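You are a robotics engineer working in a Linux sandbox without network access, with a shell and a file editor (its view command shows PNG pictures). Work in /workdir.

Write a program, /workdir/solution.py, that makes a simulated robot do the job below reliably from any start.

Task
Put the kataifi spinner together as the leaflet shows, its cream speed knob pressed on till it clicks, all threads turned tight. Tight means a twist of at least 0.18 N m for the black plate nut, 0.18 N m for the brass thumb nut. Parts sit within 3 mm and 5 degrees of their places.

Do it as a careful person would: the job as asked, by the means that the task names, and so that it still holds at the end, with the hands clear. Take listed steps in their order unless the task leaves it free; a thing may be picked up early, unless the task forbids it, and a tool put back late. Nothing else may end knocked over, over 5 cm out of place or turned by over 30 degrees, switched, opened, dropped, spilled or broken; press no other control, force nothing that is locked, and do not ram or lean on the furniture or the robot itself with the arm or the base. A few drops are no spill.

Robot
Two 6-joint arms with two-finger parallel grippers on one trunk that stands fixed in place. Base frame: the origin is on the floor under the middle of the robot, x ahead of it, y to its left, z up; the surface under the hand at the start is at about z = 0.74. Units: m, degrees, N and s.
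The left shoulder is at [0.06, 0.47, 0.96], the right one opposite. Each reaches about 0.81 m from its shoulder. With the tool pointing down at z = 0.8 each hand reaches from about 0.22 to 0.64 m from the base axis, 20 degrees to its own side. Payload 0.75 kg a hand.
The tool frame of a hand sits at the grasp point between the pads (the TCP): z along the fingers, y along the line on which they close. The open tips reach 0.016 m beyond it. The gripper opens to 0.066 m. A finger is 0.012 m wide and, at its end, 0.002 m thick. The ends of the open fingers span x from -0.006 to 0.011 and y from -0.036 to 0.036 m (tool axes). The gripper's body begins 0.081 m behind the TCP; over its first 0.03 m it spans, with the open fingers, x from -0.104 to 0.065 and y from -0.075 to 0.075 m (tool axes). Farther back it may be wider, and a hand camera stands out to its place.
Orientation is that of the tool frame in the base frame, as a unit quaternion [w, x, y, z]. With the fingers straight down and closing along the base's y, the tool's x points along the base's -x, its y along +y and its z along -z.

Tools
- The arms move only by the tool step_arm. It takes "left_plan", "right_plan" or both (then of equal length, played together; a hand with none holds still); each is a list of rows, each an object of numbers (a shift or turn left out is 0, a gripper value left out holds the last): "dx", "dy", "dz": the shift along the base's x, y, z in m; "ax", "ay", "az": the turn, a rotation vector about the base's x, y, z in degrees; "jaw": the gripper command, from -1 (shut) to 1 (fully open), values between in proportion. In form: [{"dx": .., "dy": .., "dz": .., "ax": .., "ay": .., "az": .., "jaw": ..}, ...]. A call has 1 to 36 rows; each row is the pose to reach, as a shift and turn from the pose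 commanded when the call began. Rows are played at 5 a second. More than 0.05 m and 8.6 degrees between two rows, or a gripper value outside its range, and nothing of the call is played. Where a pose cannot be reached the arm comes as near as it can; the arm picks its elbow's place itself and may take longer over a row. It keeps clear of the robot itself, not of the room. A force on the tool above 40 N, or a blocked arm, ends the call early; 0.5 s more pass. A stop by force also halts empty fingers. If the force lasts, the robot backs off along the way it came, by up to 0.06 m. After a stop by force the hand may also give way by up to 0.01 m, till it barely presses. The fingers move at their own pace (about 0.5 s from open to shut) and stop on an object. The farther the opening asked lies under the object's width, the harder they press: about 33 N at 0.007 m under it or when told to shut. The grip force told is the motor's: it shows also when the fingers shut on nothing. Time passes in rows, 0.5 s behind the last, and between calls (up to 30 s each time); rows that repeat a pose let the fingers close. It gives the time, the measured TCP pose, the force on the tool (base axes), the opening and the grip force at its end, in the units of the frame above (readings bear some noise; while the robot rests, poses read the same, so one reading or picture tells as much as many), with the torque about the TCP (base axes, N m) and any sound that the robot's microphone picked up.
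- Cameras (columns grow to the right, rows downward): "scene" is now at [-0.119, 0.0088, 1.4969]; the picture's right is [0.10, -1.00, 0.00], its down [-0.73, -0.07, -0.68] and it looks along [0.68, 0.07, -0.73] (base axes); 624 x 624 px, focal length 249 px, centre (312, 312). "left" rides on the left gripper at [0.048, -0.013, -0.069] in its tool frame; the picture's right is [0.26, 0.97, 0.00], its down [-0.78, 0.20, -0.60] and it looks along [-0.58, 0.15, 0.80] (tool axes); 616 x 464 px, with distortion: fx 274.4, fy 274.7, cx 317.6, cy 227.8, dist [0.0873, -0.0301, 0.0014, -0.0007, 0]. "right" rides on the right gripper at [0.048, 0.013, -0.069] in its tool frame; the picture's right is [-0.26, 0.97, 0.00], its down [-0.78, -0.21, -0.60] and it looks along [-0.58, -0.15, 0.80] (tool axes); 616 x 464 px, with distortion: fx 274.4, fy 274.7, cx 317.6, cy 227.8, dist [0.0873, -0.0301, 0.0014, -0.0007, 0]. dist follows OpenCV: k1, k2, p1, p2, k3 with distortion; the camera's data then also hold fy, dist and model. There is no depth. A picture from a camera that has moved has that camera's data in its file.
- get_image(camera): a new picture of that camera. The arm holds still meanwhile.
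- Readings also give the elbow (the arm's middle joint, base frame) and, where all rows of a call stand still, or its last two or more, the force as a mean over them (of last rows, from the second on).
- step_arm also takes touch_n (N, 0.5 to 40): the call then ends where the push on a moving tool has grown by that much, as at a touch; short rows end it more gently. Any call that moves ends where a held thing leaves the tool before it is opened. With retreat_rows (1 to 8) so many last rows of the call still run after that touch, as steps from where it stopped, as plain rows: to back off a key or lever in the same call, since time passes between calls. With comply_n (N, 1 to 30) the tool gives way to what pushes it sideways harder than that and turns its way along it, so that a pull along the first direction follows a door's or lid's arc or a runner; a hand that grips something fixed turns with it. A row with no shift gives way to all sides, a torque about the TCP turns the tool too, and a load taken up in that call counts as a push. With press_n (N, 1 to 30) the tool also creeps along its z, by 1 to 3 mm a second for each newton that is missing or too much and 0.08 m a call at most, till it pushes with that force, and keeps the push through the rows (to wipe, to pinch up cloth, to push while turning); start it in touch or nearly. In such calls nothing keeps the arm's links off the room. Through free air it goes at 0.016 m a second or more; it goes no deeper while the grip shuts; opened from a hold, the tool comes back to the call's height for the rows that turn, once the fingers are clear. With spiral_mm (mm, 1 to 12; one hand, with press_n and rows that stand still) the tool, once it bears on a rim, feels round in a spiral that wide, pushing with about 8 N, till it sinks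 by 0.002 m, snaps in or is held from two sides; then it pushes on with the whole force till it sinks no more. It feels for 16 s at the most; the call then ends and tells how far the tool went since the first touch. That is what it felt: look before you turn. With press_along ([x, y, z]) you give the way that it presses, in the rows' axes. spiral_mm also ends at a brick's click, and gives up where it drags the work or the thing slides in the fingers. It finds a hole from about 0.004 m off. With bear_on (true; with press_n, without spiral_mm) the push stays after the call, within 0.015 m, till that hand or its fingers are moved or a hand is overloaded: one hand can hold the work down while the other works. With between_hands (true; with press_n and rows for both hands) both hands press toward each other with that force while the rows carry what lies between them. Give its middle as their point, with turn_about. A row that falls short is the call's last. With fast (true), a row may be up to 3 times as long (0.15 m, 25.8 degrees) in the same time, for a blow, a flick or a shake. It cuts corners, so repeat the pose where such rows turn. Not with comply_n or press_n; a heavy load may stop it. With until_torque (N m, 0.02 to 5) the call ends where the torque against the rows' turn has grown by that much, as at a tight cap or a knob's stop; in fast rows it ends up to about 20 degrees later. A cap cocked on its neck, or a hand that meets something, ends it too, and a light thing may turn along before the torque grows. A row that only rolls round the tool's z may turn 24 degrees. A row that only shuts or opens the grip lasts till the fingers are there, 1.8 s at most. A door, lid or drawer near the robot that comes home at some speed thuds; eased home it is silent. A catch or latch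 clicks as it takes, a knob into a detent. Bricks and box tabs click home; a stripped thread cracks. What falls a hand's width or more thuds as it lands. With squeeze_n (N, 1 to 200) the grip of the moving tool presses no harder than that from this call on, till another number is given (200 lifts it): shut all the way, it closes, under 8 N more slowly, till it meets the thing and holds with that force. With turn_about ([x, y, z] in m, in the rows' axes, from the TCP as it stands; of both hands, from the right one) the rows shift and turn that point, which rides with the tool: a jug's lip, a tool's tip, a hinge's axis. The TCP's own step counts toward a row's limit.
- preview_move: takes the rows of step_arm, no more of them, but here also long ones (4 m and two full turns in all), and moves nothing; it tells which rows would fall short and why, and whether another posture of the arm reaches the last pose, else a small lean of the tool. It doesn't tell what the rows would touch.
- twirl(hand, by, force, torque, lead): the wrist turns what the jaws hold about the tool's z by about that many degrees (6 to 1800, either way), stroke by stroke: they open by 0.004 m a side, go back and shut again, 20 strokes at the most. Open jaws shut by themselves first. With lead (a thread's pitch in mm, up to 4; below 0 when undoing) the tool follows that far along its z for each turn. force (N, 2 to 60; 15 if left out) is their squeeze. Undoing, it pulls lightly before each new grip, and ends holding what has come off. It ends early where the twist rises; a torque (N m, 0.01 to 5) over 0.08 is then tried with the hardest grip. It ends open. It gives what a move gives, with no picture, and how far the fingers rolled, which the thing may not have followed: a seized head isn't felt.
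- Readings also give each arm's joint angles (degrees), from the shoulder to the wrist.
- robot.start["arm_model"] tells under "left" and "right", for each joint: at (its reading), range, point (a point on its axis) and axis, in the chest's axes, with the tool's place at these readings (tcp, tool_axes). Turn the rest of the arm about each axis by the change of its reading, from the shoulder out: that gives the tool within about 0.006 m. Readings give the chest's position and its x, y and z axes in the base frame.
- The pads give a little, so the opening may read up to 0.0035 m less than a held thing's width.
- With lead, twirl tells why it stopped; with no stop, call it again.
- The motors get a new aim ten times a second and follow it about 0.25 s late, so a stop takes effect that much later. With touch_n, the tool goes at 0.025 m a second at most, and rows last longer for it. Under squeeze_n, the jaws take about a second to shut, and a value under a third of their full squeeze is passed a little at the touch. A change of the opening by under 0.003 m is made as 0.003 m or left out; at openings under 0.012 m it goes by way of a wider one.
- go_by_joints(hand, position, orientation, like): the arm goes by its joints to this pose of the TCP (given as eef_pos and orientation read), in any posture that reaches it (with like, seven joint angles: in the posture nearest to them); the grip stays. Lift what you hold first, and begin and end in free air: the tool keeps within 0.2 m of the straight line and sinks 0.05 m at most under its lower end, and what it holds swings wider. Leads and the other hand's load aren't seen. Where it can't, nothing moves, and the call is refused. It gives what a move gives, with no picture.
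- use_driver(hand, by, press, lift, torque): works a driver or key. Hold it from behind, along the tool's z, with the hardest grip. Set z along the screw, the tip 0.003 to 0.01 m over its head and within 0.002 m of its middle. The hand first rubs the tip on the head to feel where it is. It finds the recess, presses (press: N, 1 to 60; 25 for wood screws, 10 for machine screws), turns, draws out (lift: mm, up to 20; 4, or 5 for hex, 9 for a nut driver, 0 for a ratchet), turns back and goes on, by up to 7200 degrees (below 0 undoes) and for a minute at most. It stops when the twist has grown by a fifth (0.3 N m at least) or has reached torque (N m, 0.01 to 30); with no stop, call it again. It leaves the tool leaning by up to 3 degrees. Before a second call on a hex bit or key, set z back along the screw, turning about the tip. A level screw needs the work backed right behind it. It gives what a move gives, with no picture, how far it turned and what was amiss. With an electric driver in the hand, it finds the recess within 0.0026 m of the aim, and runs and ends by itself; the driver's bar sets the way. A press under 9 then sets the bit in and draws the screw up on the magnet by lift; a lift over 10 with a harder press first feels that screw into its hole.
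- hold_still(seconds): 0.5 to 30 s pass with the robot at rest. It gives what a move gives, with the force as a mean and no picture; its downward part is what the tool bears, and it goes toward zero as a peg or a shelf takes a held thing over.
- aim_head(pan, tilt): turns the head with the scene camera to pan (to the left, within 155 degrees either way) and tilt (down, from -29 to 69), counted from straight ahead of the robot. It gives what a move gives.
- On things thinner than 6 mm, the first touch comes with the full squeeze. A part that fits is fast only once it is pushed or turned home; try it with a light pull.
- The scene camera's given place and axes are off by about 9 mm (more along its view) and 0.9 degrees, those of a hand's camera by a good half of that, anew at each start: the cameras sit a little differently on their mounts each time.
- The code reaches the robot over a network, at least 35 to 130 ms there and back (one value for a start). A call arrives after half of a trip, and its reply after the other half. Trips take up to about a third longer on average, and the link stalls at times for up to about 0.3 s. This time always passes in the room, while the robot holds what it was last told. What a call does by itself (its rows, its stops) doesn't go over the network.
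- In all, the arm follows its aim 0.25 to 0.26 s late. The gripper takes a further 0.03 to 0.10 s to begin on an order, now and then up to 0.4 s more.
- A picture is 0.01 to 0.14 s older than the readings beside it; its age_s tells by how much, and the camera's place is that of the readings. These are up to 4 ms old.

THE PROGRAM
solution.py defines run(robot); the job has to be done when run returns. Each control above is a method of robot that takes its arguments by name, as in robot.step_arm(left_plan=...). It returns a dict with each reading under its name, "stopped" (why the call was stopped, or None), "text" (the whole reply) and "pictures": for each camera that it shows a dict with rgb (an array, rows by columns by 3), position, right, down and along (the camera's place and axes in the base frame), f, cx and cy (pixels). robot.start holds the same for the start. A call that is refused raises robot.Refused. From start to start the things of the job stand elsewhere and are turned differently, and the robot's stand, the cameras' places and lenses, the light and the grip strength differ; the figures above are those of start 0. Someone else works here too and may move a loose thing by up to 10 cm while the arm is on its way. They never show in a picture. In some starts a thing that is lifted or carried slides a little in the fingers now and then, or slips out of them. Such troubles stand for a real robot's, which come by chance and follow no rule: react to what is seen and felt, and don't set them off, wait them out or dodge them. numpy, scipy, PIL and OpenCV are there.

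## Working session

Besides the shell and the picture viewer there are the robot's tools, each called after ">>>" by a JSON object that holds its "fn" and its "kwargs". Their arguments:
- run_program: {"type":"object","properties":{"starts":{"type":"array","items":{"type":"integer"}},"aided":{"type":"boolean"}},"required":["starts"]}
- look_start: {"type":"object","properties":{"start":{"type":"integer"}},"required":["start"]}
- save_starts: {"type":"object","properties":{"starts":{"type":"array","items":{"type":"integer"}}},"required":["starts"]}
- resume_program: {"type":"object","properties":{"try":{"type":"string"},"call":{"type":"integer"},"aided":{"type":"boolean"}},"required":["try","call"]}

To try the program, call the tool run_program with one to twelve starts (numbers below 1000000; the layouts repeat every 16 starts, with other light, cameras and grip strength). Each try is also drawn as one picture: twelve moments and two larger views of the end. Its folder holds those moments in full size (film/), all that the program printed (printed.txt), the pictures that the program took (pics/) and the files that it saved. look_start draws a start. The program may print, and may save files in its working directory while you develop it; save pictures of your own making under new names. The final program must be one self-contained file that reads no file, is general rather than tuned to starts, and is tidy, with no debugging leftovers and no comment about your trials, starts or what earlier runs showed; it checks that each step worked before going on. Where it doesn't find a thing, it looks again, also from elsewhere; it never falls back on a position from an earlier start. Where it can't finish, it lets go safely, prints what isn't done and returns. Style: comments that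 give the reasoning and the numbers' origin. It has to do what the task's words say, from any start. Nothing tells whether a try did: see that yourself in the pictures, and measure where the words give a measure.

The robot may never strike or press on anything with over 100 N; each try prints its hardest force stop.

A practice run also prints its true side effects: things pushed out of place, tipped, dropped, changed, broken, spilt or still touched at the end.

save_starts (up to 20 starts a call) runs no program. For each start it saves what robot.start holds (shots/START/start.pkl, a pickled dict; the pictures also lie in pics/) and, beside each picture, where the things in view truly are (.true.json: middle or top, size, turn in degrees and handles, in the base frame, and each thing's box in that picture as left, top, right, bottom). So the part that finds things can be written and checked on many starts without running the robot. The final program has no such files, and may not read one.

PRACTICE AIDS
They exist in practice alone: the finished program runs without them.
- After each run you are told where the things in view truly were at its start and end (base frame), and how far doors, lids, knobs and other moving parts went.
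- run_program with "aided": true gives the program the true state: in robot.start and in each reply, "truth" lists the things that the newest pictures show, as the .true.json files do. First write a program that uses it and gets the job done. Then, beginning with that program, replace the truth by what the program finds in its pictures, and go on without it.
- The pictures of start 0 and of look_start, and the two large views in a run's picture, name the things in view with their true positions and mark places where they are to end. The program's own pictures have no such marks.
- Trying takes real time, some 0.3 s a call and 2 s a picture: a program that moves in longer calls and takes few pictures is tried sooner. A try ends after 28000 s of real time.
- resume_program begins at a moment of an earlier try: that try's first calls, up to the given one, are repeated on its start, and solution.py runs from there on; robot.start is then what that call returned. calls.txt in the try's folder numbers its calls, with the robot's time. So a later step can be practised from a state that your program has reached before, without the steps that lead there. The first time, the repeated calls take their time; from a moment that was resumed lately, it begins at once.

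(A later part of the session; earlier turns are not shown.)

>>> {"fn": "run_program", "kwargs": {"starts": [100,101,102,103,104,105,106,107,108,109,110,111]}}

```text
start 100: the program ran to its end; ended at 2099 s after 1244 calls; force stops 0; side effects: none; picture: runs/032_start100/film.png
truly, at the start (base frame, m): spinner base middle [0.524, 0.031, 0.815], turned -96.0 degrees; black drive hub middle [0.306, 0.181, 0.747], turned 140.0 degrees; copper hot plate middle [0.569, 0.379, 0.751], turned -71.0 degrees; spacer sleeve middle [0.366, 0.197, 0.771], turned 53.0 degrees; spacer sleeve middle [0.323, 0.497, 0.771], turned -111.0 degrees; brass nozzle middle [0.379, 0.063, 0.745], turned -155.0 degrees; brass nozzle middle [0.281, 0.021, 0.745], turned 141.0 degrees; brass nozzle middle [0.289, -0.282, 0.746], turned -98.0 degrees; brass nozzle middle [0.286, -0.079, 0.746], turned -108.0 degrees; brass nozzle middle [0.32, 0.265, 0.746], turned -48.0 degrees; brass nozzle middle [0.377, -0.103, 0.746], turned 6.0 degrees; nozzle bar middle [0.495, -0.225, 0.745], turned 0.0 degrees; white batter hopper middle [0.563, -0.318, 0.768], turned -1.0 degrees; hopper lid middle [0.478, -0.42, 0.754], turned 13.0 degrees; black plate nut middle [0.397, 0.39, 0.749], turned -123.0 degrees; brass thumb nut middle [0.34, -0.383, 0.752], turned 89.0 degrees
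truly, at the end (base frame, m): spinner base middle [0.523, 0.031, 0.815], turned -97.0 degrees; copper hot plate middle [0.524, 0.031, 0.815], turned 173.0 degrees; spacer sleeve middle [0.507, -0.108, 0.821], turned 111.0 degrees; spacer sleeve middle [0.54, 0.17, 0.821], turned -61.0 degrees; nozzle bar middle [0.524, 0.031, 0.857], turned 83.0 degrees; white batter hopper middle [0.523, 0.032, 0.89], turned 83.0 degrees; hopper lid middle [0.524, 0.031, 0.926], turned 83.0 degrees; black plate nut middle [0.523, 0.031, 0.835], turned -80.0 degrees; brass thumb nut middle [0.54, 0.17, 0.888], turned -161.0 degrees; brass thumb nut middle [0.507, -0.108, 0.888], turned -118.0 degrees; cream speed knob middle [0.437, -0.085, 0.802], turned -52.0 degrees; baklava middle [0.432, -0.63, 0.759], turned -86.0 degrees; oblong sweet dish middle [0.47, -0.63, 0.745], turned -90.0 degrees; honey cookie middle [0.508, -0.63, 0.759], turned -93.0 degrees; baked kataifi shrimp middle [0.478, 0.808, 0.758], turned -94.0 degrees
Done: the spinner is put together.
cpu 95 pictures 164

start 101: the program ran to its end; ended at 2597 s after 1406 calls; force stops 0; side effects: none; picture: runs/032_start101/film.png
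truly, at the start (base frame, m): spinner base middle [0.48, -0.021, 0.815], turned 86.0 degrees; black drive hub middle [0.296, 0.182, 0.747], turned -111.0 degrees; copper hot plate middle [0.553, 0.318, 0.751], turned 56.0 degrees; spacer sleeve middle [0.304, 0.363, 0.771], turned -85.0 degrees; spacer sleeve middle [0.374, 0.309, 0.771], turned -141.0 degrees; brass nozzle middle [0.335, -0.126, 0.745], turned -165.0 degrees; brass nozzle middle [0.318, -0.175, 0.746], turned 86.0 degrees; brass nozzle middle [0.259, 0.113, 0.746], turned 131.0 degrees; brass nozzle middle [0.364, -0.009, 0.745], turned 175.0 degrees; brass nozzle middle [0.334, 0.025, 0.745], turned 133.0 degrees; brass nozzle middle [0.249, -0.002, 0.746], turned 176.0 degrees; nozzle bar middle [0.445, -0.275, 0.745], turned 0.0 degrees; white batter hopper middle [0.464, -0.34, 0.768], turned 2.0 degrees; hopper lid middle [0.48, -0.479, 0.754], turned 171.0 degrees; black plate nut middle [0.262, 0.293, 0.749], turned -60.0 degrees; brass thumb nut middle [0.315, -0.437, 0.752], turned -124.0 degrees
truly, at the end (base frame, m): spinner base middle [0.48, -0.021, 0.815], turned 86.0 degrees; copper hot plate middle [0.481, -0.021, 0.815], turned -3.0 degrees; spacer sleeve middle [0.471, -0.161, 0.821], turned -60.0 degrees; spacer sleeve middle [0.49, 0.119, 0.821], turned -36.0 degrees; nozzle bar middle [0.481, -0.021, 0.857], turned 86.0 degrees; white batter hopper middle [0.48, -0.02, 0.89], turned -94.0 degrees; hopper lid middle [0.481, -0.019, 0.926], turned 86.0 degrees; black plate nut middle [0.48, -0.021, 0.835], turned -17.0 degrees; brass thumb nut middle [0.471, -0.16, 0.888], turned 110.0 degrees; brass thumb nut middle [0.489, 0.119, 0.888], turned 74.0 degrees; cream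 speed knob middle [0.56, 0.099, 0.802], turned -52.0 degrees; baklava middle [0.382, -0.68, 0.759], turned -86.0 degrees; oblong sweet dish middle [0.42, -0.68, 0.745], turned -90.0 degrees; honey cookie middle [0.458, -0.68, 0.759], turned -93.0 degrees; baked kataifi shrimp middle [0.428, 0.758, 0.758], turned -94.0 degrees; baked kataifi shrimp middle [0.484, 0.758, 0.758], turned -87.0 degrees
Done: the spinner is put together.
cpu 243 pictures 201

start 102: the program ran to its end; ended at 2618 s after 1460 calls; force stops 0; side effects: none; picture: runs/032_start102/film.png
truly, at the start (base frame, m): spinner base middle [0.52, -0.14, 0.815], turned -94.0 degrees; black drive hub middle [0.568, 0.075, 0.747], turned 114.0 degrees; copper hot plate middle [0.602, 0.24, 0.751], turned -91.0 degrees; spacer sleeve middle [0.451, 0.219, 0.771], turned 132.0 degrees; spacer sleeve middle [0.452, 0.083, 0.771], turned -32.0 degrees; brass nozzle middle [0.389, 0.175, 0.745], turned -159.0 degrees; brass nozzle middle [0.447, 0.151, 0.746], turned -26.0 degrees; brass nozzle middle [0.282, -0.092, 0.746], turned 50.0 degrees; brass nozzle middle [0.37, -0.212, 0.745], turned 171.0 degrees; brass nozzle middle [0.306, -0.311, 0.745], turned -163.0 degrees; brass nozzle middle [0.329, 0.026, 0.746], turned -99.0 degrees; nozzle bar middle [0.495, -0.375, 0.745], turned 0.0 degrees; white batter hopper middle [0.506, -0.454, 0.768], turned -2.0 degrees; hopper lid middle [0.556, -0.603, 0.754], turned -44.0 degrees; black plate nut middle [0.388, 0.272, 0.749], turned -33.0 degrees; brass thumb nut middle [0.352, -0.579, 0.752], turned 9.0 degrees
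truly, at the end (base frame, m): spinner base middle [0.52, -0.14, 0.815], turned -94.0 degrees; copper hot plate middle [0.521, -0.14, 0.815], turned -3.0 degrees; spacer sleeve middle [0.531, 0.0, 0.821], turned -156.0 degrees; spacer sleeve middle [0.51, -0.28, 0.821], turned -1.0 degrees; brass nozzle middle [0.527, -0.054, 0.852], turned 45.0 degrees; nozzle bar middle [0.521, -0.14, 0.857], turned -94.0 degrees; white batter hopper middle [0.52, -0.141, 0.89], turned 86.0 degrees; hopper lid middle [0.519, -0.141, 0.926], turned 86.0 degrees; brass thumb nut middle [0.51, -0.28, 0.888], turned -146.0 degrees; brass thumb nut middle [0.531, -0.001, 0.888], turned -73.0 degrees; cream speed knob middle [0.439, -0.26, 0.802], turned 160.0 degrees; baked kataifi shrimp middle [0.478, 0.658, 0.758], turned -94.0 degrees; baked kataifi shrimp middle [0.534, 0.658, 0.758], turned -87.0 degrees; baked kataifi shrimp middle [0.476, 0.754, 0.758], turned -85.0 degrees; baklava middle [0.432, -0.78, 0.759], turned -86.0 degrees; aluminium oven tray middle [0.535, 0.705, 0.746], turned -90.0 degrees
Done: the spinner is put together.
cpu 150 pictures 223

start 103: the program ran to its end; ended at 2327 s after 1358 calls; force stops 0; side effects: none; picture: runs/032_start103/film.png
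truly, at the start (base frame, m): spinner base middle [0.51, -0.124, 0.815], turned -90.0 degrees; black drive hub middle [0.372, 0.126, 0.747], turned -56.0 degrees; copper hot plate middle [0.566, 0.262, 0.751], turned -70.0 degrees; spacer sleeve middle [0.374, 0.312, 0.771], turned -118.0 degrees; spacer sleeve middle [0.378, 0.402, 0.771], turned -127.0 degrees; brass nozzle middle [0.393, 0.045, 0.746], turned 129.0 degrees; brass nozzle middle [0.295, 0.155, 0.746], turned 83.0 degrees; brass nozzle middle [0.293, 0.084, 0.746], turned -123.0 degrees; brass nozzle middle [0.374, -0.187, 0.746], turned 174.0 degrees; brass nozzle middle [0.284, -0.021, 0.745], turned 104.0 degrees; brass nozzle middle [0.32, -0.403, 0.746], turned 116.0 degrees; nozzle bar middle [0.495, -0.325, 0.745], turned 0.0 degrees; white batter hopper middle [0.519, -0.392, 0.768], turned 1.0 degrees; hopper lid middle [0.564, -0.551, 0.754], turned 83.0 degrees; black plate nut middle [0.337, 0.217, 0.749], turned -100.0 degrees; brass thumb nut middle [0.479, -0.478, 0.752], turned -36.0 degrees
truly, at the end (base frame, m): spinner base middle [0.51, -0.124, 0.815], turned -90.0 degrees; copper hot plate middle [0.51, -0.123, 0.815], turned -90.0 degrees; spacer sleeve middle [0.51, 0.016, 0.821], turned -49.0 degrees; spacer sleeve middle [0.51, -0.263, 0.821], turned 44.0 degrees; nozzle bar middle [0.51, -0.123, 0.857], turned 90.0 degrees; white batter hopper middle [0.51, -0.124, 0.89], turned 90.0 degrees; hopper lid middle [0.509, -0.124, 0.926], turned -90.0 degrees; brass thumb nut middle [0.509, 0.016, 0.888], turned -140.0 degrees; brass thumb nut middle [0.51, -0.264, 0.888], turned -111.0 degrees; cream speed knob middle [0.438, -0.249, 0.802], turned -38.0 degrees;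 baklava middle [0.432, -0.73, 0.759], turned -86.0 degrees; baked kataifi shrimp middle [0.478, 0.708, 0.758], turned -94.0 degrees; oblong sweet dish middle [0.47, -0.73, 0.745], turned -90.0 degrees; honey cookie middle [0.508, -0.73, 0.759], turned -93.0 degrees; baked kataifi shrimp middle [0.534, 0.708, 0.758], turned -87.0 degrees; baked kataifi shrimp middle [0.476, 0.804, 0.758], turned -85.0 degrees
Done: the spinner is put together.
cpu 160 pictures 186

start 104: the program ran to its end; ended at 2599 s after 1529 calls; force stops 0; side effects: none; picture: runs/032_start104/film.png
truly, at the start (base frame, m): spinner base middle [0.507, 0.074, 0.815], turned -89.0 degrees; black drive hub middle [0.435, 0.38, 0.747], turned -68.0 degrees; copper hot plate middle [0.637, 0.469, 0.751], turned -168.0 degrees; spacer sleeve middle [0.437, 0.516, 0.771], turned 5.0 degrees; spacer sleeve middle [0.348, 0.501, 0.771], turned 66.0 degrees; brass nozzle middle [0.285, 0.464, 0.746], turned 78.0 degrees; brass nozzle middle [0.352, 0.212, 0.746], turned 56.0 degrees; brass nozzle middle [0.454, 0.278, 0.746], turned -74.0 degrees; brass nozzle middle [0.644, 0.275, 0.745], turned 91.0 degrees; brass nozzle middle [0.294, 0.281, 0.745], turned 115.0 degrees; brass nozzle middle [0.298, 0.131, 0.768], turned -175.0 degrees; nozzle bar middle [0.495, -0.125, 0.745], turned 0.0 degrees; white batter hopper middle [0.515, -0.207, 0.768], turned -5.0 degrees; hopper lid middle [0.523, -0.296, 0.754], turned -1.0 degrees; black plate nut middle [0.303, 0.345, 0.749], turned 109.0 degrees; brass thumb nut middle [0.301, -0.162, 0.752], turned 150.0 degrees
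truly, at the end (base frame, m): spinner base middle [0.507, 0.074, 0.815], turned -88.0 degrees; copper hot plate middle [0.506, 0.074, 0.815], turned -175.0 degrees; spacer sleeve middle [0.503, 0.214, 0.821], turned -7.0 degrees; spacer sleeve middle [0.511, -0.066, 0.821], turned 90.0 degrees; nozzle bar middle [0.507, 0.074, 0.857], turned 92.0 degrees; white batter hopper middle [0.507, 0.075, 0.89], turned 92.0 degrees; hopper lid middle [0.508, 0.074, 0.926], turned 92.0 degrees; black plate nut middle [0.507, 0.074, 0.835], turned -170.0 degrees; brass thumb nut middle [0.51, -0.066, 0.888], turned 28.0 degrees; brass thumb nut middle [0.503, 0.214, 0.888], turned 169.0 degrees; cream speed knob middle [0.438, -0.053, 0.802], turned 138.0 degrees; baklava middle [0.432, -0.53, 0.759], turned -86.0 degrees; oblong sweet dish middle [0.47, -0.53, 0.745], turned -90.0 degrees; honey cookie middle [0.508, -0.53, 0.759], turned -93.0 degrees
Done: the spinner is put together.
cpu 143 pictures 240

start 105: the program ran to its end; ended at 2168 s after 1337 calls; force stops 0; side effects: none; picture: runs/032_start105/film.png
truly, at the start (base frame, m): spinner base middle [0.529, 0.081, 0.815], turned -88.0 degrees; black drive hub middle [0.611, 0.306, 0.747], turned -32.0 degrees; copper hot plate middle [0.546, 0.479, 0.751], turned 84.0 degrees; spacer sleeve middle [0.34, 0.471, 0.771], turned -111.0 degrees; spacer sleeve middle [0.528, 0.277, 0.771], turned -23.0 degrees; brass nozzle middle [0.345, 0.539, 0.745], turned 86.0 degrees; brass nozzle middle [0.292, 0.308, 0.746], turned -163.0 degrees; brass nozzle middle [0.355, 0.279, 0.746], turned 45.0 degrees; brass nozzle middle [0.378, 0.081, 0.745], turned -163.0 degrees; brass nozzle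 middle [0.27, 0.168, 0.745], turned -66.0 degrees; brass nozzle middle [0.441, 0.328, 0.746], turned -52.0 degrees; nozzle bar middle [0.473, -0.132, 0.745], turned -2.0 degrees; white batter hopper middle [0.51, -0.201, 0.768], turned 1.0 degrees; hopper lid middle [0.391, -0.36, 0.754], turned 138.0 degrees; black plate nut middle [0.385, 0.411, 0.749], turned -117.0 degrees; brass thumb nut middle [0.314, -0.22, 0.752], turned -173.0 degrees
truly, at the end (base frame, m): spinner base middle [0.528, 0.081, 0.815], turned -88.0 degrees; copper hot plate middle [0.529, 0.081, 0.815], turned 3.0 degrees; spacer sleeve middle [0.533, -0.058, 0.821], turned -70.0 degrees; spacer sleeve middle [0.524, 0.221, 0.821], turned -77.0 degrees; nozzle bar middle [0.529, 0.081, 0.857], turned -88.0 degrees; white batter hopper middle [0.529, 0.082, 0.89], turned 92.0 degrees; hopper lid middle [0.529, 0.081, 0.926], turned 92.0 degrees; black plate nut middle [0.528, 0.081, 0.835], turned 126.0 degrees; brass thumb nut middle [0.533, -0.059, 0.888], turned -93.0 degrees; brass thumb nut middle [0.523, 0.221, 0.888], turned -73.0 degrees; cream speed knob middle [0.461, -0.046, 0.802], turned -76.0 degrees; baklava middle [0.432, -0.53, 0.759], turned -86.0 degrees; oblong sweet dish middle [0.47, -0.53, 0.745], turned -90.0 degrees; honey cookie middle [0.508, -0.53, 0.759], turned -93.0 degrees
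Done: the spinner is put together.
cpu 106 pictures 186

start 106: the program ran to its end; ended at 2189 s after 1279 calls; force stops 0; side effects: none; picture: runs/032_start106/film.png
truly, at the start (base frame, m): spinner base middle [0.517, 0.005, 0.815], turned -88.0 degrees; black drive hub middle [0.329, 0.188, 0.747], turned -94.0 degrees; copper hot plate middle [0.571, 0.349, 0.751], turned -173.0 degrees; spacer sleeve middle [0.317, 0.433, 0.771], turned -178.0 degrees; spacer sleeve middle [0.38, 0.251, 0.771], turned -109.0 degrees; brass nozzle middle [0.383, 0.192, 0.746], turned 180.0 degrees; brass nozzle middle [0.364, 0.379, 0.746], turned -21.0 degrees; brass nozzle middle [0.339, -0.16, 0.746], turned 52.0 degrees; brass nozzle middle [0.292, 0.123, 0.745], turned 121.0 degrees; brass nozzle middle [0.373, -0.022, 0.745], turned -14.0 degrees; brass nozzle middle [0.288, -0.084, 0.746], turned -171.0 degrees; nozzle bar middle [0.495, -0.225, 0.745], turned 0.0 degrees; white batter hopper middle [0.594, -0.303, 0.768], turned 2.0 degrees; hopper lid middle [0.526, -0.45, 0.754], turned -50.0 degrees; black plate nut middle [0.327, 0.282, 0.749], turned -71.0 degrees; brass thumb nut middle [0.386, -0.323, 0.752], turned -55.0 degrees
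truly, at the end (base frame, m): spinner base middle [0.517, 0.005, 0.815], turned -88.0 degrees; copper hot plate middle [0.517, 0.005, 0.815], turned 84.0 degrees; spacer sleeve middle [0.522, -0.135, 0.821], turned -96.0 degrees; spacer sleeve middle [0.512, 0.145, 0.821], turned 23.0 degrees; brass nozzle middle [0.515, 0.092, 0.852], turned 16.0 degrees; nozzle bar middle [0.518, 0.006, 0.857], turned 92.0 degrees; white batter hopper middle [0.516, 0.004, 0.89], turned 92.0 degrees; hopper lid middle [0.517, 0.005, 0.926], turned -88.0 degrees; black plate nut middle [0.517, 0.005, 0.835], turned -47.0 degrees; brass thumb nut middle [0.512, 0.145, 0.888], turned 66.0 degrees; brass thumb nut middle [0.522, -0.135, 0.888], turned 31.0 degrees; cream speed knob middle [0.449, -0.122, 0.802], turned 30.0 degrees; baklava middle [0.432, -0.63, 0.759], turned -86.0 degrees; oblong sweet dish middle [0.47, -0.63, 0.745], turned -90.0 degrees; honey cookie middle [0.508, -0.63, 0.759], turned -93.0 degrees; baked kataifi shrimp middle [0.478, 0.808, 0.758], turned -94.0 degrees
Done: the spinner is put together.
cpu 119 pictures 173

start 107: the program ran to its end; ended at 2216 s after 1263 calls; force stops 0; side effects: none; picture: runs/032_start107/film.png
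truly, at the start (base frame, m): spinner base middle [0.528, -0.111, 0.815], turned -92.0 degrees; black drive hub middle [0.337, 0.098, 0.747], turned -133.0 degrees; copper hot plate middle [0.588, 0.275, 0.751], turned -131.0 degrees; spacer sleeve middle [0.3, 0.375, 0.771], turned 117.0 degrees; spacer sleeve middle [0.351, 0.202, 0.771], turned -161.0 degrees; brass nozzle middle [0.374, -0.09, 0.746], turned 176.0 degrees; brass nozzle middle [0.282, -0.307, 0.746], turned -34.0 degrees; brass nozzle middle [0.289, -0.169, 0.746], turned 162.0 degrees; brass nozzle middle [0.342, 0.04, 0.745], turned -87.0 degrees; brass nozzle middle [0.379, -0.142, 0.746], turned -4.0 degrees; brass nozzle middle [0.293, -0.359, 0.746], turned 78.0 degrees; nozzle bar middle [0.495, -0.325, 0.745], turned 0.0 degrees; white batter hopper middle [0.51, -0.42, 0.768], turned -1.0 degrees; hopper lid middle [0.489, -0.495, 0.754], turned -2.0 degrees; black plate nut middle [0.395, 0.255, 0.749], turned 88.0 degrees; brass thumb nut middle [0.518, -0.563, 0.752], turned 143.0 degrees
truly, at the end (base frame, m): spinner base middle [0.528, -0.111, 0.815], turned -92.0 degrees; copper hot plate middle [0.529, -0.111, 0.815], turned 178.0 degrees; spacer sleeve middle [0.524, -0.251, 0.821], turned -67.0 degrees; spacer sleeve middle [0.532, 0.029, 0.821], turned -64.0 degrees; nozzle bar middle [0.529, -0.111, 0.857], turned 88.0 degrees; white batter hopper middle [0.528, -0.112, 0.89], turned 88.0 degrees; hopper lid middle [0.528, -0.111, 0.926], turned -92.0 degrees; black plate nut middle [0.528, -0.111, 0.835], turned 135.0 degrees; brass thumb nut middle [0.524, -0.251, 0.888], turned -39.0 degrees; brass thumb nut middle [0.532, 0.029, 0.888], turned -124.0 degrees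; cream speed knob middle [0.452, -0.234, 0.802], turned 142.0 degrees; baklava middle [0.432, -0.73, 0.759], turned -86.0 degrees; baked kataifi shrimp middle [0.478, 0.708, 0.758], turned -94.0 degrees; oblong sweet dish middle [0.47, -0.73, 0.745], turned -90.0 degrees; honey cookie middle [0.508, -0.73, 0.759], turned -93.0 degrees; baked kataifi shrimp middle [0.534, 0.708, 0.758], turned -87.0 degrees
Done: the spinner is put together.
cpu 144 pictures 164

start 108: the program ran to its end; ended at 2397 s after 1437 calls; force stops 0; side effects: none; picture: runs/032_start108/film.png
truly, at the start (base frame, m): spinner base middle [0.529, -0.113, 0.815], turned -94.0 degrees; black drive hub middle [0.383, 0.161, 0.747], turned -147.0 degrees; copper hot plate middle [0.539, 0.196, 0.751], turned -89.0 degrees; spacer sleeve middle [0.557, 0.36, 0.771], turned 54.0 degrees; spacer sleeve middle [0.417, 0.356, 0.771], turned -48.0 degrees; brass nozzle middle [0.295, 0.194, 0.745], turned 94.0 degrees; brass nozzle middle [0.381, -0.025, 0.745], turned 111.0 degrees; brass nozzle middle [0.335, 0.079, 0.746], turned -42.0 degrees; brass nozzle middle [0.372, -0.135, 0.746], turned -180.0 degrees; brass nozzle middle [0.381, -0.218, 0.745], turned -12.0 degrees; brass nozzle middle [0.327, -0.219, 0.768], turned -86.0 degrees; nozzle bar middle [0.488, -0.33, 0.745], turned 0.0 degrees; white batter hopper middle [0.554, -0.424, 0.768], turned -1.0 degrees; hopper lid middle [0.522, -0.515, 0.754], turned -12.0 degrees; black plate nut middle [0.312, 0.239, 0.749], turned -135.0 degrees; brass thumb nut middle [0.373, -0.573, 0.752], turned -58.0 degrees
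truly, at the end (base frame, m): spinner base middle [0.529, -0.113, 0.815], turned -94.0 degrees; copper hot plate middle [0.529, -0.112, 0.815], turned 176.0 degrees; spacer sleeve middle [0.538, 0.027, 0.821], turned 71.0 degrees; spacer sleeve middle [0.52, -0.253, 0.821], turned 110.0 degrees; brass nozzle middle [0.535, -0.028, 0.852], turned 52.0 degrees; nozzle bar middle [0.529, -0.113, 0.857], turned 87.0 degrees; white batter hopper middle [0.528, -0.113, 0.89], turned 86.0 degrees; hopper lid middle [0.527, -0.113, 0.926], turned -94.0 degrees; brass thumb nut middle [0.52, -0.252, 0.888], turned -153.0 degrees; brass thumb nut middle [0.537, 0.027, 0.888], turned -101.0 degrees; cream speed knob middle [0.449, -0.233, 0.802], turned -73.0 degrees; baklava middle [0.432, -0.73, 0.759], turned -86.0 degrees; baked kataifi shrimp middle [0.478, 0.708, 0.758], turned -94.0 degrees; oblong sweet dish middle [0.47, -0.73, 0.745], turned -90.0 degrees; honey cookie middle [0.508, -0.73, 0.759], turned -93.0 degrees; baked kataifi shrimp middle [0.534, 0.708, 0.758], turned -87.0 degrees
Done: the spinner is put together.
cpu 137 pictures 195

start 109: the program ran to its end; ended at 2157 s after 1192 calls; force stops 0; side effects: none; picture: runs/032_start109/film.png
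truly, at the start (base frame, m): spinner base middle [0.471, -0.05, 0.815], turned -88.0 degrees; black drive hub middle [0.407, 0.261, 0.747], turned -82.0 degrees; copper hot plate middle [0.576, 0.305, 0.751], turned -96.0 degrees; spacer sleeve middle [0.264, 0.325, 0.771], turned -154.0 degrees; spacer sleeve middle [0.361, 0.361, 0.771], turned -41.0 degrees; brass nozzle middle [0.606, 0.152, 0.745], turned -69.0 degrees; brass nozzle middle [0.321, 0.199, 0.746], turned 136.0 degrees; brass nozzle middle [0.267, 0.26, 0.746], turned -149.0 degrees; brass nozzle middle [0.266, 0.101, 0.746], turned 70.0 degrees; brass nozzle middle [0.327, -0.056, 0.746], turned 24.0 degrees; brass nozzle middle [0.237, -0.137, 0.745], turned -29.0 degrees; nozzle bar middle [0.414, -0.267, 0.745], turned -1.0 degrees; white batter hopper middle [0.496, -0.366, 0.768], turned -8.0 degrees; hopper lid middle [0.546, -0.534, 0.754], turned 13.0 degrees; black plate nut middle [0.294, 0.406, 0.749], turned 33.0 degrees; brass thumb nut middle [0.27, -0.374, 0.752], turned -50.0 degrees
truly, at the end (base frame, m): spinner base middle [0.47, -0.051, 0.815], turned -87.0 degrees; copper hot plate middle [0.47, -0.051, 0.815], turned -90.0 degrees; spacer sleeve middle [0.476, -0.191, 0.821], turned 40.0 degrees; spacer sleeve middle [0.464, 0.089, 0.821], turned 43.0 degrees; nozzle bar middle [0.47, -0.05, 0.857], turned 93.0 degrees; white batter hopper middle [0.47, -0.051, 0.89], turned 93.0 degrees; hopper lid middle [0.47, -0.052, 0.926], turned 93.0 degrees; black plate nut middle [0.47, -0.051, 0.835], turned 4.0 degrees; brass thumb nut middle [0.476, -0.191, 0.888], turned -37.0 degrees; brass thumb nut middle [0.464, 0.089, 0.888], turned 170.0 degrees; cream speed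 knob middle [0.404, -0.179, 0.802], turned 99.0 degrees; baklava middle [0.382, -0.68, 0.759], turned -86.0 degrees; oblong sweet dish middle [0.42, -0.68, 0.745], turned -90.0 degrees; honey cookie middle [0.458, -0.68, 0.759], turned -93.0 degrees; baked kataifi shrimp middle [0.428, 0.758, 0.758], turned -94.0 degrees; baked kataifi shrimp middle [0.484, 0.758, 0.758], turned -87.0 degrees
Done: the spinner is put together.
cpu 121 pictures 168

start 110: the program ran to its end; ended at 2273 s after 1230 calls; force stops 0; side effects: none; picture: runs/032_start110/film.png
truly, at the start (base frame, m): spinner base middle [0.505, 0.05, 0.815], turned -90.0 degrees; black drive hub middle [0.383, 0.297, 0.747], turned -13.0 degrees; copper hot plate middle [0.538, 0.39, 0.751], turned -85.0 degrees; spacer sleeve middle [0.357, 0.406, 0.771], turned -164.0 degrees; spacer sleeve middle [0.344, 0.209, 0.771], turned 161.0 degrees; brass nozzle middle [0.374, -0.106, 0.746], turned 156.0 degrees; brass nozzle middle [0.405, -0.133, 0.746], turned 99.0 degrees; brass nozzle middle [0.29, 0.043, 0.746], turned 10.0 degrees; brass nozzle middle [0.363, 0.146, 0.768], turned 75.0 degrees; brass nozzle middle [0.309, 0.367, 0.745], turned 89.0 degrees; brass nozzle middle [0.366, -0.002, 0.746], turned 179.0 degrees; nozzle bar middle [0.495, -0.175, 0.745], turned 0.0 degrees; white batter hopper middle [0.515, -0.26, 0.768], turned 0.0 degrees; hopper lid middle [0.554, -0.386, 0.754], turned -30.0 degrees; black plate nut middle [0.384, 0.499, 0.749], turned 164.0 degrees; brass thumb nut middle [0.303, -0.105, 0.752], turned -74.0 degrees
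truly, at the end (base frame, m): spinner base middle [0.505, 0.049, 0.815], turned -90.0 degrees; copper hot plate middle [0.504, 0.049, 0.815], turned 180.0 degrees; spacer sleeve middle [0.505, 0.189, 0.821], turned -134.0 degrees; spacer sleeve middle [0.505, -0.091, 0.821], turned 86.0 degrees; brass nozzle middle [0.505, 0.134, 0.852], turned -17.0 degrees; nozzle bar middle [0.505, 0.048, 0.857], turned 90.0 degrees; white batter hopper middle [0.505, 0.05, 0.89], turned 90.0 degrees; hopper lid middle [0.506, 0.051, 0.926], turned 89.0 degrees; black plate nut middle [0.505, 0.049, 0.835], turned -147.0 degrees; brass thumb nut middle [0.505, 0.189, 0.888], turned -134.0 degrees; brass thumb nut middle [0.504, -0.091, 0.888], turned 12.0 degrees; cream speed knob middle [0.432, -0.075, 0.802], turned -24.0 degrees; baklava middle [0.432, -0.58, 0.759], turned -86.0 degrees; oblong sweet dish middle [0.47, -0.58, 0.745], turned -90.0 degrees; honey cookie middle [0.508, -0.58, 0.759], turned -93.0 degrees
Done: the spinner is put together.
cpu 168 pictures 164

start 111: the program ran to its end; ended at 2872 s after 1742 calls; force stops 0; side effects: none; picture: runs/032_start111/film.png
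truly, at the start (base frame, m): spinner base middle [0.532, 0.004, 0.815], turned 91.0 degrees; black drive hub middle [0.39, 0.217, 0.747], turned -31.0 degrees; copper hot plate middle [0.587, 0.388, 0.751], turned 150.0 degrees; spacer sleeve middle [0.446, 0.216, 0.771], turned -1.0 degrees; spacer sleeve middle [0.317, 0.33, 0.771], turned -1.0 degrees; brass nozzle middle [0.384, 0.028, 0.745], turned -5.0 degrees; brass nozzle middle [0.385, -0.043, 0.746], turned 8.0 degrees; brass nozzle middle [0.304, -0.288, 0.746], turned 99.0 degrees; brass nozzle middle [0.38, 0.145, 0.745], turned 112.0 degrees; brass nozzle middle [0.303, 0.18, 0.745], turned -89.0 degrees; brass nozzle middle [0.387, -0.395, 0.746], turned 119.0 degrees; nozzle bar middle [0.481, -0.217, 0.745], turned -1.0 degrees; white batter hopper middle [0.56, -0.3, 0.768], turned 6.0 degrees; hopper lid middle [0.609, -0.446, 0.754], turned -167.0 degrees; black plate nut middle [0.309, 0.236, 0.749], turned -59.0 degrees; brass thumb nut middle [0.382, -0.161, 0.752], turned 70.0 degrees
truly, at the end (base frame, m): spinner base middle [0.532, 0.004, 0.815], turned 92.0 degrees; copper hot plate middle [0.533, 0.005, 0.815], turned -180.0 degrees; spacer sleeve middle [0.536, -0.136, 0.821], turned 121.0 degrees; spacer sleeve middle [0.529, 0.144, 0.821], turned 100.0 degrees; brass nozzle middle [0.533, -0.057, 0.852], turned 106.0 degrees; brass nozzle middle [0.532, 0.04, 0.852], turned 109.0 degrees; brass nozzle middle [0.534, -0.083, 0.852], turned 89.0 degrees; brass nozzle middle [0.531, 0.064, 0.852], turned 85.0 degrees; brass nozzle middle [0.53, 0.089, 0.852], turned 94.0 degrees; brass nozzle middle [0.533, -0.032, 0.852], turned 98.0 degrees; nozzle bar middle [0.532, 0.004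, 0.857], turned 92.0 degrees; white batter hopper middle [0.532, 0.005, 0.89], turned 92.0 degrees; hopper lid middle [0.533, 0.006, 0.926], turned -88.0 degrees; black plate nut middle [0.532, 0.004, 0.835], turned -150.0 degrees; brass thumb nut middle [0.529, 0.144, 0.888], turned -173.0 degrees; brass thumb nut middle [0.536, -0.136, 0.888], turned 23.0 degrees
Done: the spinner is put together.
cpu 190 pictures 292
```

View /workdir/runs/032_start111/film.png

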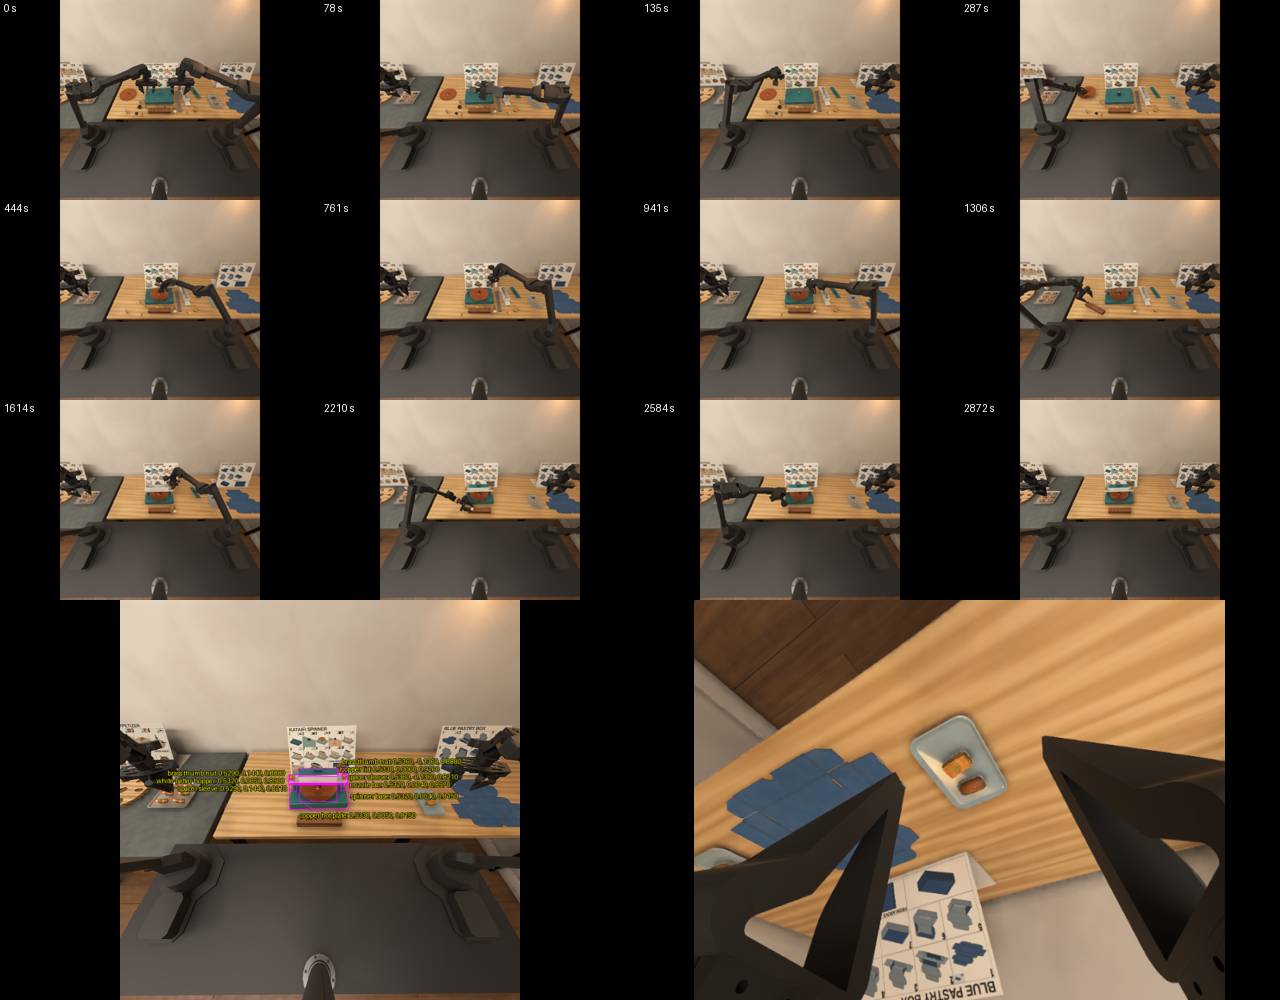

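```bash
cd /workdir; for s in $(seq 100 111); do echo "== $s"; grep -E "TROUBLE|SLIPPED|BASE MOVED|LOST|left the tool|thud|crack" runs/032_start$s/dbg.txt | cut -c1-150 | head -24; done
```

```text
== 100
== 101
   >> 653 1138.8 step_arm stopped in row 4 (right hand): the held thing left the tool; the commanded pose is now the measured one
TROUBLE stopped in row 4 (right hand): the held thing left the tool; the commanded pose is now the measured one 
Trying again: stopped in row 4 (right hand): the held thing left the tool; the commanded pose is now the measured one.
   SLIPPED nozzle 0.0 [ 0.34 -0.14  0.79]
   LOST nozzle [ 0.37 -0.01  0.74]
TROUBLE found no way to move the nozzle 
   >> 807 1415.3 step_arm stopped in row 1 (right hand): the held thing left the tool; the commanded pose is now the measured one
TROUBLE stopped in row 1 (right hand): the held thing left the tool; the commanded pose is now the measured one 
Trying again: stopped in row 1 (right hand): the held thing left the tool; the commanded pose is now the measured one.
   SLIPPED nozzle 0.0 [0.36 0.   0.79]
== 102
   LOST bar [ 0.49 -0.38  0.74]
TROUBLE the bar is not where it was 
   BASE MOVED [-1.3  1.3  0.   0.   0.   0.2]
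== 103
   LOST bar [ 0.5  -0.33  0.74]
TROUBLE found no way to move the bar 
== 104
   >> 143 240.9 step_arm stopped in row 6 (left hand): the held thing left the tool; the commanded pose is now the measured one
TROUBLE stopped in row 6 (left hand): the held thing left the tool; the commanded pose is now the measured one 
Trying again: stopped in row 6 (left hand): the held thing left the tool; the commanded pose is now the measured one.
   SLIPPED plate 0.0 [0.65 0.47 0.79]
   LOST bar [ 0.5  -0.13  0.74]
TROUBLE found no way to move the bar 
   LOST lid [ 0.52 -0.3   0.75]
== 105
   >> 142 227.9 step_arm heard: thud | stopped in row 11 (left hand): the held thing left the tool; the commanded pose is now the measured one
TROUBLE stopped in row 11 (left hand): the held thing left the tool; the commanded pose is now the measured one 
Trying again: stopped in row 11 (left hand): the held thing left the tool; the commanded pose is now the measured one.
   SLIPPED plate 0.0 [0.61 0.43 0.92]
== 106
TROUBLE the nozzle had not gone home 
== 107
== 108
== 109
TROUBLE the plate nut did not come between the fingers 
   LOST knob [ 0.29 -0.19  0.75]
TROUBLE the knob is not where it was 
== 110
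== 111
   LOST knob [0.61 0.12 0.8 ]
TROUBLE the knob is not on its seat 
   LOST knob [0.61 0.12 0.8 ]
   LOST knob [0.61 0.12 0.8 ]
TROUBLE cannot find the knob 
   LOST knob [0.61 0.12 0.8 ]
```

```bash
cd /workdir; n=$(grep -n "== after lid" runs/032_start111/dbg.txt | tail -1 | cut -d: -f1); tail -n +$n runs/032_start111/dbg.txt | grep -v "^   base\|wider" | cut -c1-190 | head -120
```

```text
== after lid call 1287 t 2139.3 view 172
choose knob 13.2 ('right', 'knob', 'aside')
   confirm 172 (0.73, 24, array([ 0.9, -0. ,  0.5, -0. , -0. ,  0.5]))
   bore knob 644 640
pick knob right 0.7 lean 20 cam low [  40.   30.  113.   34.   35. -100.] 47
   confirm 173 (0.62, 20, array([-1.1, -0.1,  0.4, -0. , -0. , -0. ]))
   closed 0.0303 32.6 [ 0.1  2.1  1.1 -0.2 -0.3 -0.1]
   in hand 174 0.85 17 [-0.  -0.1 -0.5  0.  -0.  -0. ]
   in hand 175 0.95 19 [ 0.3  0.1 -0.1 -0.1 -0.3  0. ]
== over knob call 1310 t 2174.9 view 176
      at [-0.7 -1.   3.8 -0.1  0.3  0.2] [-5.7, -10.2, 2.8]
      at [-3.4 -1.1 -0.3 -0.2  0.9  0.1] [-6.6, -13.9, 7.1]
   in hand 176 0.9 18 [ 0.  -0.1  0.   0.   0.1 -0. ]
      at [-3.4 -1.  -0.3 -0.2  0.8  0.1] [-6.6, -13.9, 7.1]
== after knob call 1315 t 2180.1 view 177
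choose knob 7.5 ('left', 'knob', 'direct')
   confirm 177 (0.82, 27, array([-0. , -0.5,  0.7, -0. , -0. ,  1.4]))
   bore knob 682 685
pick knob left 7.5 lean 60 cam low [-35.  41. 107. -87.  56. 142.] 47
   confirm 178 (0.88, 29, array([-1.8, -0.4,  0.2, -0.1, -0. , -0. ]))
   closed 0.0309 34.0 [ 0.2 -0.1  1.2  0.  -0.3 -0.1]
   in hand 179 0.86 18 [-4.7 -0.   9.6  0.1 -0.1 -0.2]
   in hand 180 0.81 17 [ 0.1 -0.  -0.   0.  -0.  -0.1]
== over knob call 1346 t 2232.7 view 181
      at [-0.6 -0.1 10.5  0.1  0.1 -0.2] [-18.6, 6.0, 4.1]
      at [-2.3 -3.5 10.6 -0.5  1.   0.3] [-9.4, 3.4, 8.8]
   >> 1350 2253.2 step_arm the left tool went since the first touch: [0.0019, 0.0034, -0.0049]
      at [ 0.7 -5.6  5.8 -0.7  2.4  0.4] [-24.0, 12.2, 14.9]
      at [ 0.7 -5.9  5.8 -0.1  2.3  0.8] [-9.8, 8.4, 7.2]
   >> 1352 2272.5 step_arm the left tool went since the first touch: [-0.0025, 0.0039, -0.0035]
      at [ 4.1 -4.3  2.4 -0.9  2.5  2.5] [-16.0, 7.9, 13.0]
   in hand 181 0.33 6 [ 6.8  0.   6.2 -0.  -1.8  0. ]
      at [ 1.4 -4.6 -6.2 -1.   4.3  2.4] [-16.0, 7.9, 13.0]
== after knob call 1356 t 2275.9 view 182
   SEAT knob 182 0.09 3 [-0.1 -0.   7.8 -0.   0.  -0. ] 
   SEAT knob 184 0.06 2 [-0.1 -0.2  2.1  0.   0.  -0. ] 
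   SEAT knob 185 0.09 3 [-0.1  0.1  1.9  0.  -0.   0. ] 
   LOST knob [0.61 0.12 0.8 ]
== trouble call 1369 t 2299.4 view 186
TROUBLE the knob is not on its seat 
Trying again: the knob is not on its seat.
   SEAT knob 186 0.12 3 [ 0.1 -0.  10.9 -0.  -0.  -0. ] 
   SEAT knob 188 0.03 1 [-0.  -0.   6.1 -0.   0.  -0. ] 
   SEAT knob 189 0.06 2 [ 0.  -0.1 -0.8 -0.   0.  -0. ] 
   LOST knob [0.61 0.12 0.8 ]
search ['knob'] [ 0.47 -0.02] [0.74 0.26] 8
search ['knob'] [ 0.26 -0.58] [0.74 0.58] 4
   hunch knob 0.17 [0.46 0.25 0.81]
   EXAMINE knob [209, 210] (0.08, 6, 'tilt', 90, array([250.94,  74.83,  66.7 ])) 
   hunch knob 0.13 [0.46 0.21 0.81]
   EXAMINE knob [211, 212] (0.02, 1, 'tilt', 90, array([211.17,  76.87,  66.48])) 
   hunch knob -0.06 [0.32 0.5  0.81]
   EXAMINE knob [213, 214] (0.25, 16, 'tilt', 62, array([509.39, 211.55,  63.33])) 
== after knob call 1459 t 2427.0 view 215
   SEAT knob 215 0.14 3 [-0.   0.1 -2.5  0.1 -0.   0. ] 
   SEAT knob 217 0.06 2 [-0.  -0.3  8.7  0.   0.1 -0. ] 
   SEAT knob 218 0.09 3 [-0.1  0.1 13.3 -0.   0.   0. ] 
   LOST knob [0.61 0.12 0.8 ]
search ['knob'] [ 0.26 -0.58] [0.74 0.58] 4
   EXAMINE knob [] None 
search ['knob'] [ 0.26 -0.58] [0.74 0.58] 8
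   hunch knob 0.55 [ 0.39 -0.58  0.76]
   EXAMINE knob [258, 259] (0.36, 24, 'tilt', 25, array([-588.48,  155.91,   13.59])) 
   hunch knob 0.48 [ 0.54 -0.58  0.76]
   EXAMINE knob [260, 261] (0.15, 10, 'tilt', 90, array([-584.34,    9.58,   16.98])) 
   hunch knob 0.46 [ 0.44 -0.58  0.76]
   EXAMINE knob [262, 263] (0.26, 17, 'tilt', 23, array([-586.31,   99.91,   13.68])) 
== trouble call 1612 t 2666.0 view 264
TROUBLE cannot find the knob 
Trying again: cannot find the knob.
   SEAT knob 264 0.12 4 [-0.1  0.1 10.1  0.  -0.   0. ] 
   SEAT knob 266 0.12 4 [ 0.2 -0.1  8.6  0.1  0.  -0. ] 
   SEAT knob 267 0.09 3 [ 0.1 -0.1 -0.6 -0.   0.  -0. ] 
   LOST knob [0.61 0.12 0.8 ]
search ['knob'] [ 0.26 -0.58] [0.74 0.58] 4
   EXAMINE knob [283, 284] (0.77, 51, 'tilt', 29, array([140.93, -75.07,  66.26])) 
== after knob call 1685 t 2784.5 view 285
choose knob 13.0 ('left', 'knob', 'direct')
   confirm 285 (0.97, 31, array([-0.4, -0.5,  0.7, -0.7, -0.3,  1.3]))
pick knob left 12.9 lean 79 cam low [-14.  64.  66. -98.  64. 123.] 47
   confirm 286 (0.7, 16, array([ 0.3,  0.4,  1.2, -0.1,  0.1,  0.3]))
   closed 0.0309 33.1 [-0.4  1.   0.4 -0.2 -0.   0. ]
   in hand 287 0.91 20 [-2.3  0.1 -0.  -0.  -1.1  0. ]
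   in hand 288 0.86 19 [ 0.  -0.   0.  -0.  -0.2  0. ]
== over knob call 1711 t 2827.0 view 289
      at [-0.6 -0.  10.5 -0.2  0.2 -0.1] [-4.9, 2.5, 3.2]
      at [-0.5 -0.1 10.4 -0.2  0.5 -0.1] [-4.6, 2.2, 6.5]
   >> 1715 2833.9 step_arm the left tool went since the first touch: [0.0, 0.0003, -0.0097] | stopped in row 6 (left hand): it sank and bears again, or is held from two sides; the commanded 
      at [-0.2 -0.2  1.  -0.1  1.1 -0.2] [-2.5, 0.2, 0.7]
   in hand 289 0.77 17 [-0.2 -0.   0.1  0.1 -0.  -0.1]
      at [-0.4 -0.2  1.1 -0.   1.1 -0.2] [-2.5, 0.2, 0.7]
== after knob call 1719 t 2836.9 view 290
   SEAT knob 290 1.0 32 [ 0.7  0.3  0.9  0.2 -0.5  0. ] 
press_home left 5.8 lean 40 [-21.  62.  41. -41.  67. -97.]
      touch [ 0.3 -2.4  0.2  0.9  0.1  0.6] [2.9, -0.9, 7.2]
   >> 1731 2857.1 step_arm heard: snap
      press 17 [-1.3 -2.1  1.1  1.9  1.7  1.2] [6.9, -0.9, 17.7]
   SEAT knob 291 0.97 28 [ 0.9 -0.4 -0.1 -0.8 -0.1 -0. ] 
== after knob call 1736 t 2861.7 view 292
Done: the spinner is put together.
== end call 1742 t 2871.8 view 292
cpu 190 pictures 292
```

```bash
cd /workdir; grep -B14 -A12 "did not come between" runs/032_start109/dbg.txt | cut -c1-170 | head -50; cat dev/t6.py
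```

```text
tighten plate nut right 190 lean 5
      stroke 0 19 0.0286 0.18 False
      stroke 190 19 0.0283 0.18 False
      stroke 380 19 0.0286 0.18 False
      stroke 570 19 0.0288 0.14 False
      stroke 760 19 0.0283 0.19 False
      stroke 950 19 0.0283 0.17 False
      stroke 1140 19 0.0288 0.18 False
      stroke 1330 19 0.0283 0.17 False
      stroke 1520 19 0.0281 0.19 False
      stroke 1710 19 0.0286 0.18 False
      stroke 1900 19 0.029 0.16 False
      stroke 2090 19 0.0283 0.65 False
== trouble call 296 t 535.8 view 46
TROUBLE the plate nut did not come between the fingers 
Trying again: the plate nut did not come between the fingers.
   base 46 0.79 48 [ 0.3 -1.2  0.2 -0.   0.   0.1]
   SEAT plate nut 46 0.84 26 [ 0.  -0.  -0.7 -0.5 -0.4 -0. ] 
tighten plate nut right 240 lean 0
   >> 312 553.4 step_arm stopped in row 3 (right hand): the torque grew by the amount asked; the commanded pose is now the measured one
      stroke 0 0 0.0282 -0.46 True
   >> 318 559.1 step_arm stopped in row 3 (right hand): the torque grew by the amount asked; the commanded pose is now the measured one
      stroke 0 0 0.0282 -0.42 True
   base 47 0.82 61 [ 0.7 -0.4 -0.  -0.  -0.  -0.2]
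   base 48 0.88 50 [ 0.6 -0.4  0.3 -0.   0.  -0.1]
   SEAT plate nut 48 0.87 27 [ 0.   0.4  0.2  0.1 -0.2  0. ] 
== after plate nut call 328 t 571.1 view 49
choose sleeve 0.0 ('left', 'sleeve', 'direct')
from S import *
import sys
ims=[]
for a in sys.argv[1:]:
    if not a.isdigit(): L=load(a); continue
    i=int(a); v=L['view'](i); im=bright(v).copy(); im[v.blocked>0]=(im[v.blocked>0]*.8+[0,0,50]).astype(np.uint8)
    for n in L['notes']:
        if n[0]==i: draw(im,v,SHAPES[n[1]],inv(v.mount)@n[3])
    cv2.putText(im,str(i),(5,25),0,.8,(255,255,0),2); ims.append(cv2.resize(im,None,fx=.62,fy=.62,interpolation=cv2.INTER_AREA))
while len(ims)%3: ims.append(ims[0]*0)
cv2.imwrite('/workdir/v/a.png',np.vstack([np.hstack(ims[k:k+3]) for k in range(0,len(ims),3)])[...,::-1])
```

```bash
cd /workdir/dev; export OMP_NUM_THREADS=1; python t6.py 032_start111 178 179 180 181 182 184 185 283 287
```

```text
(no output)
```

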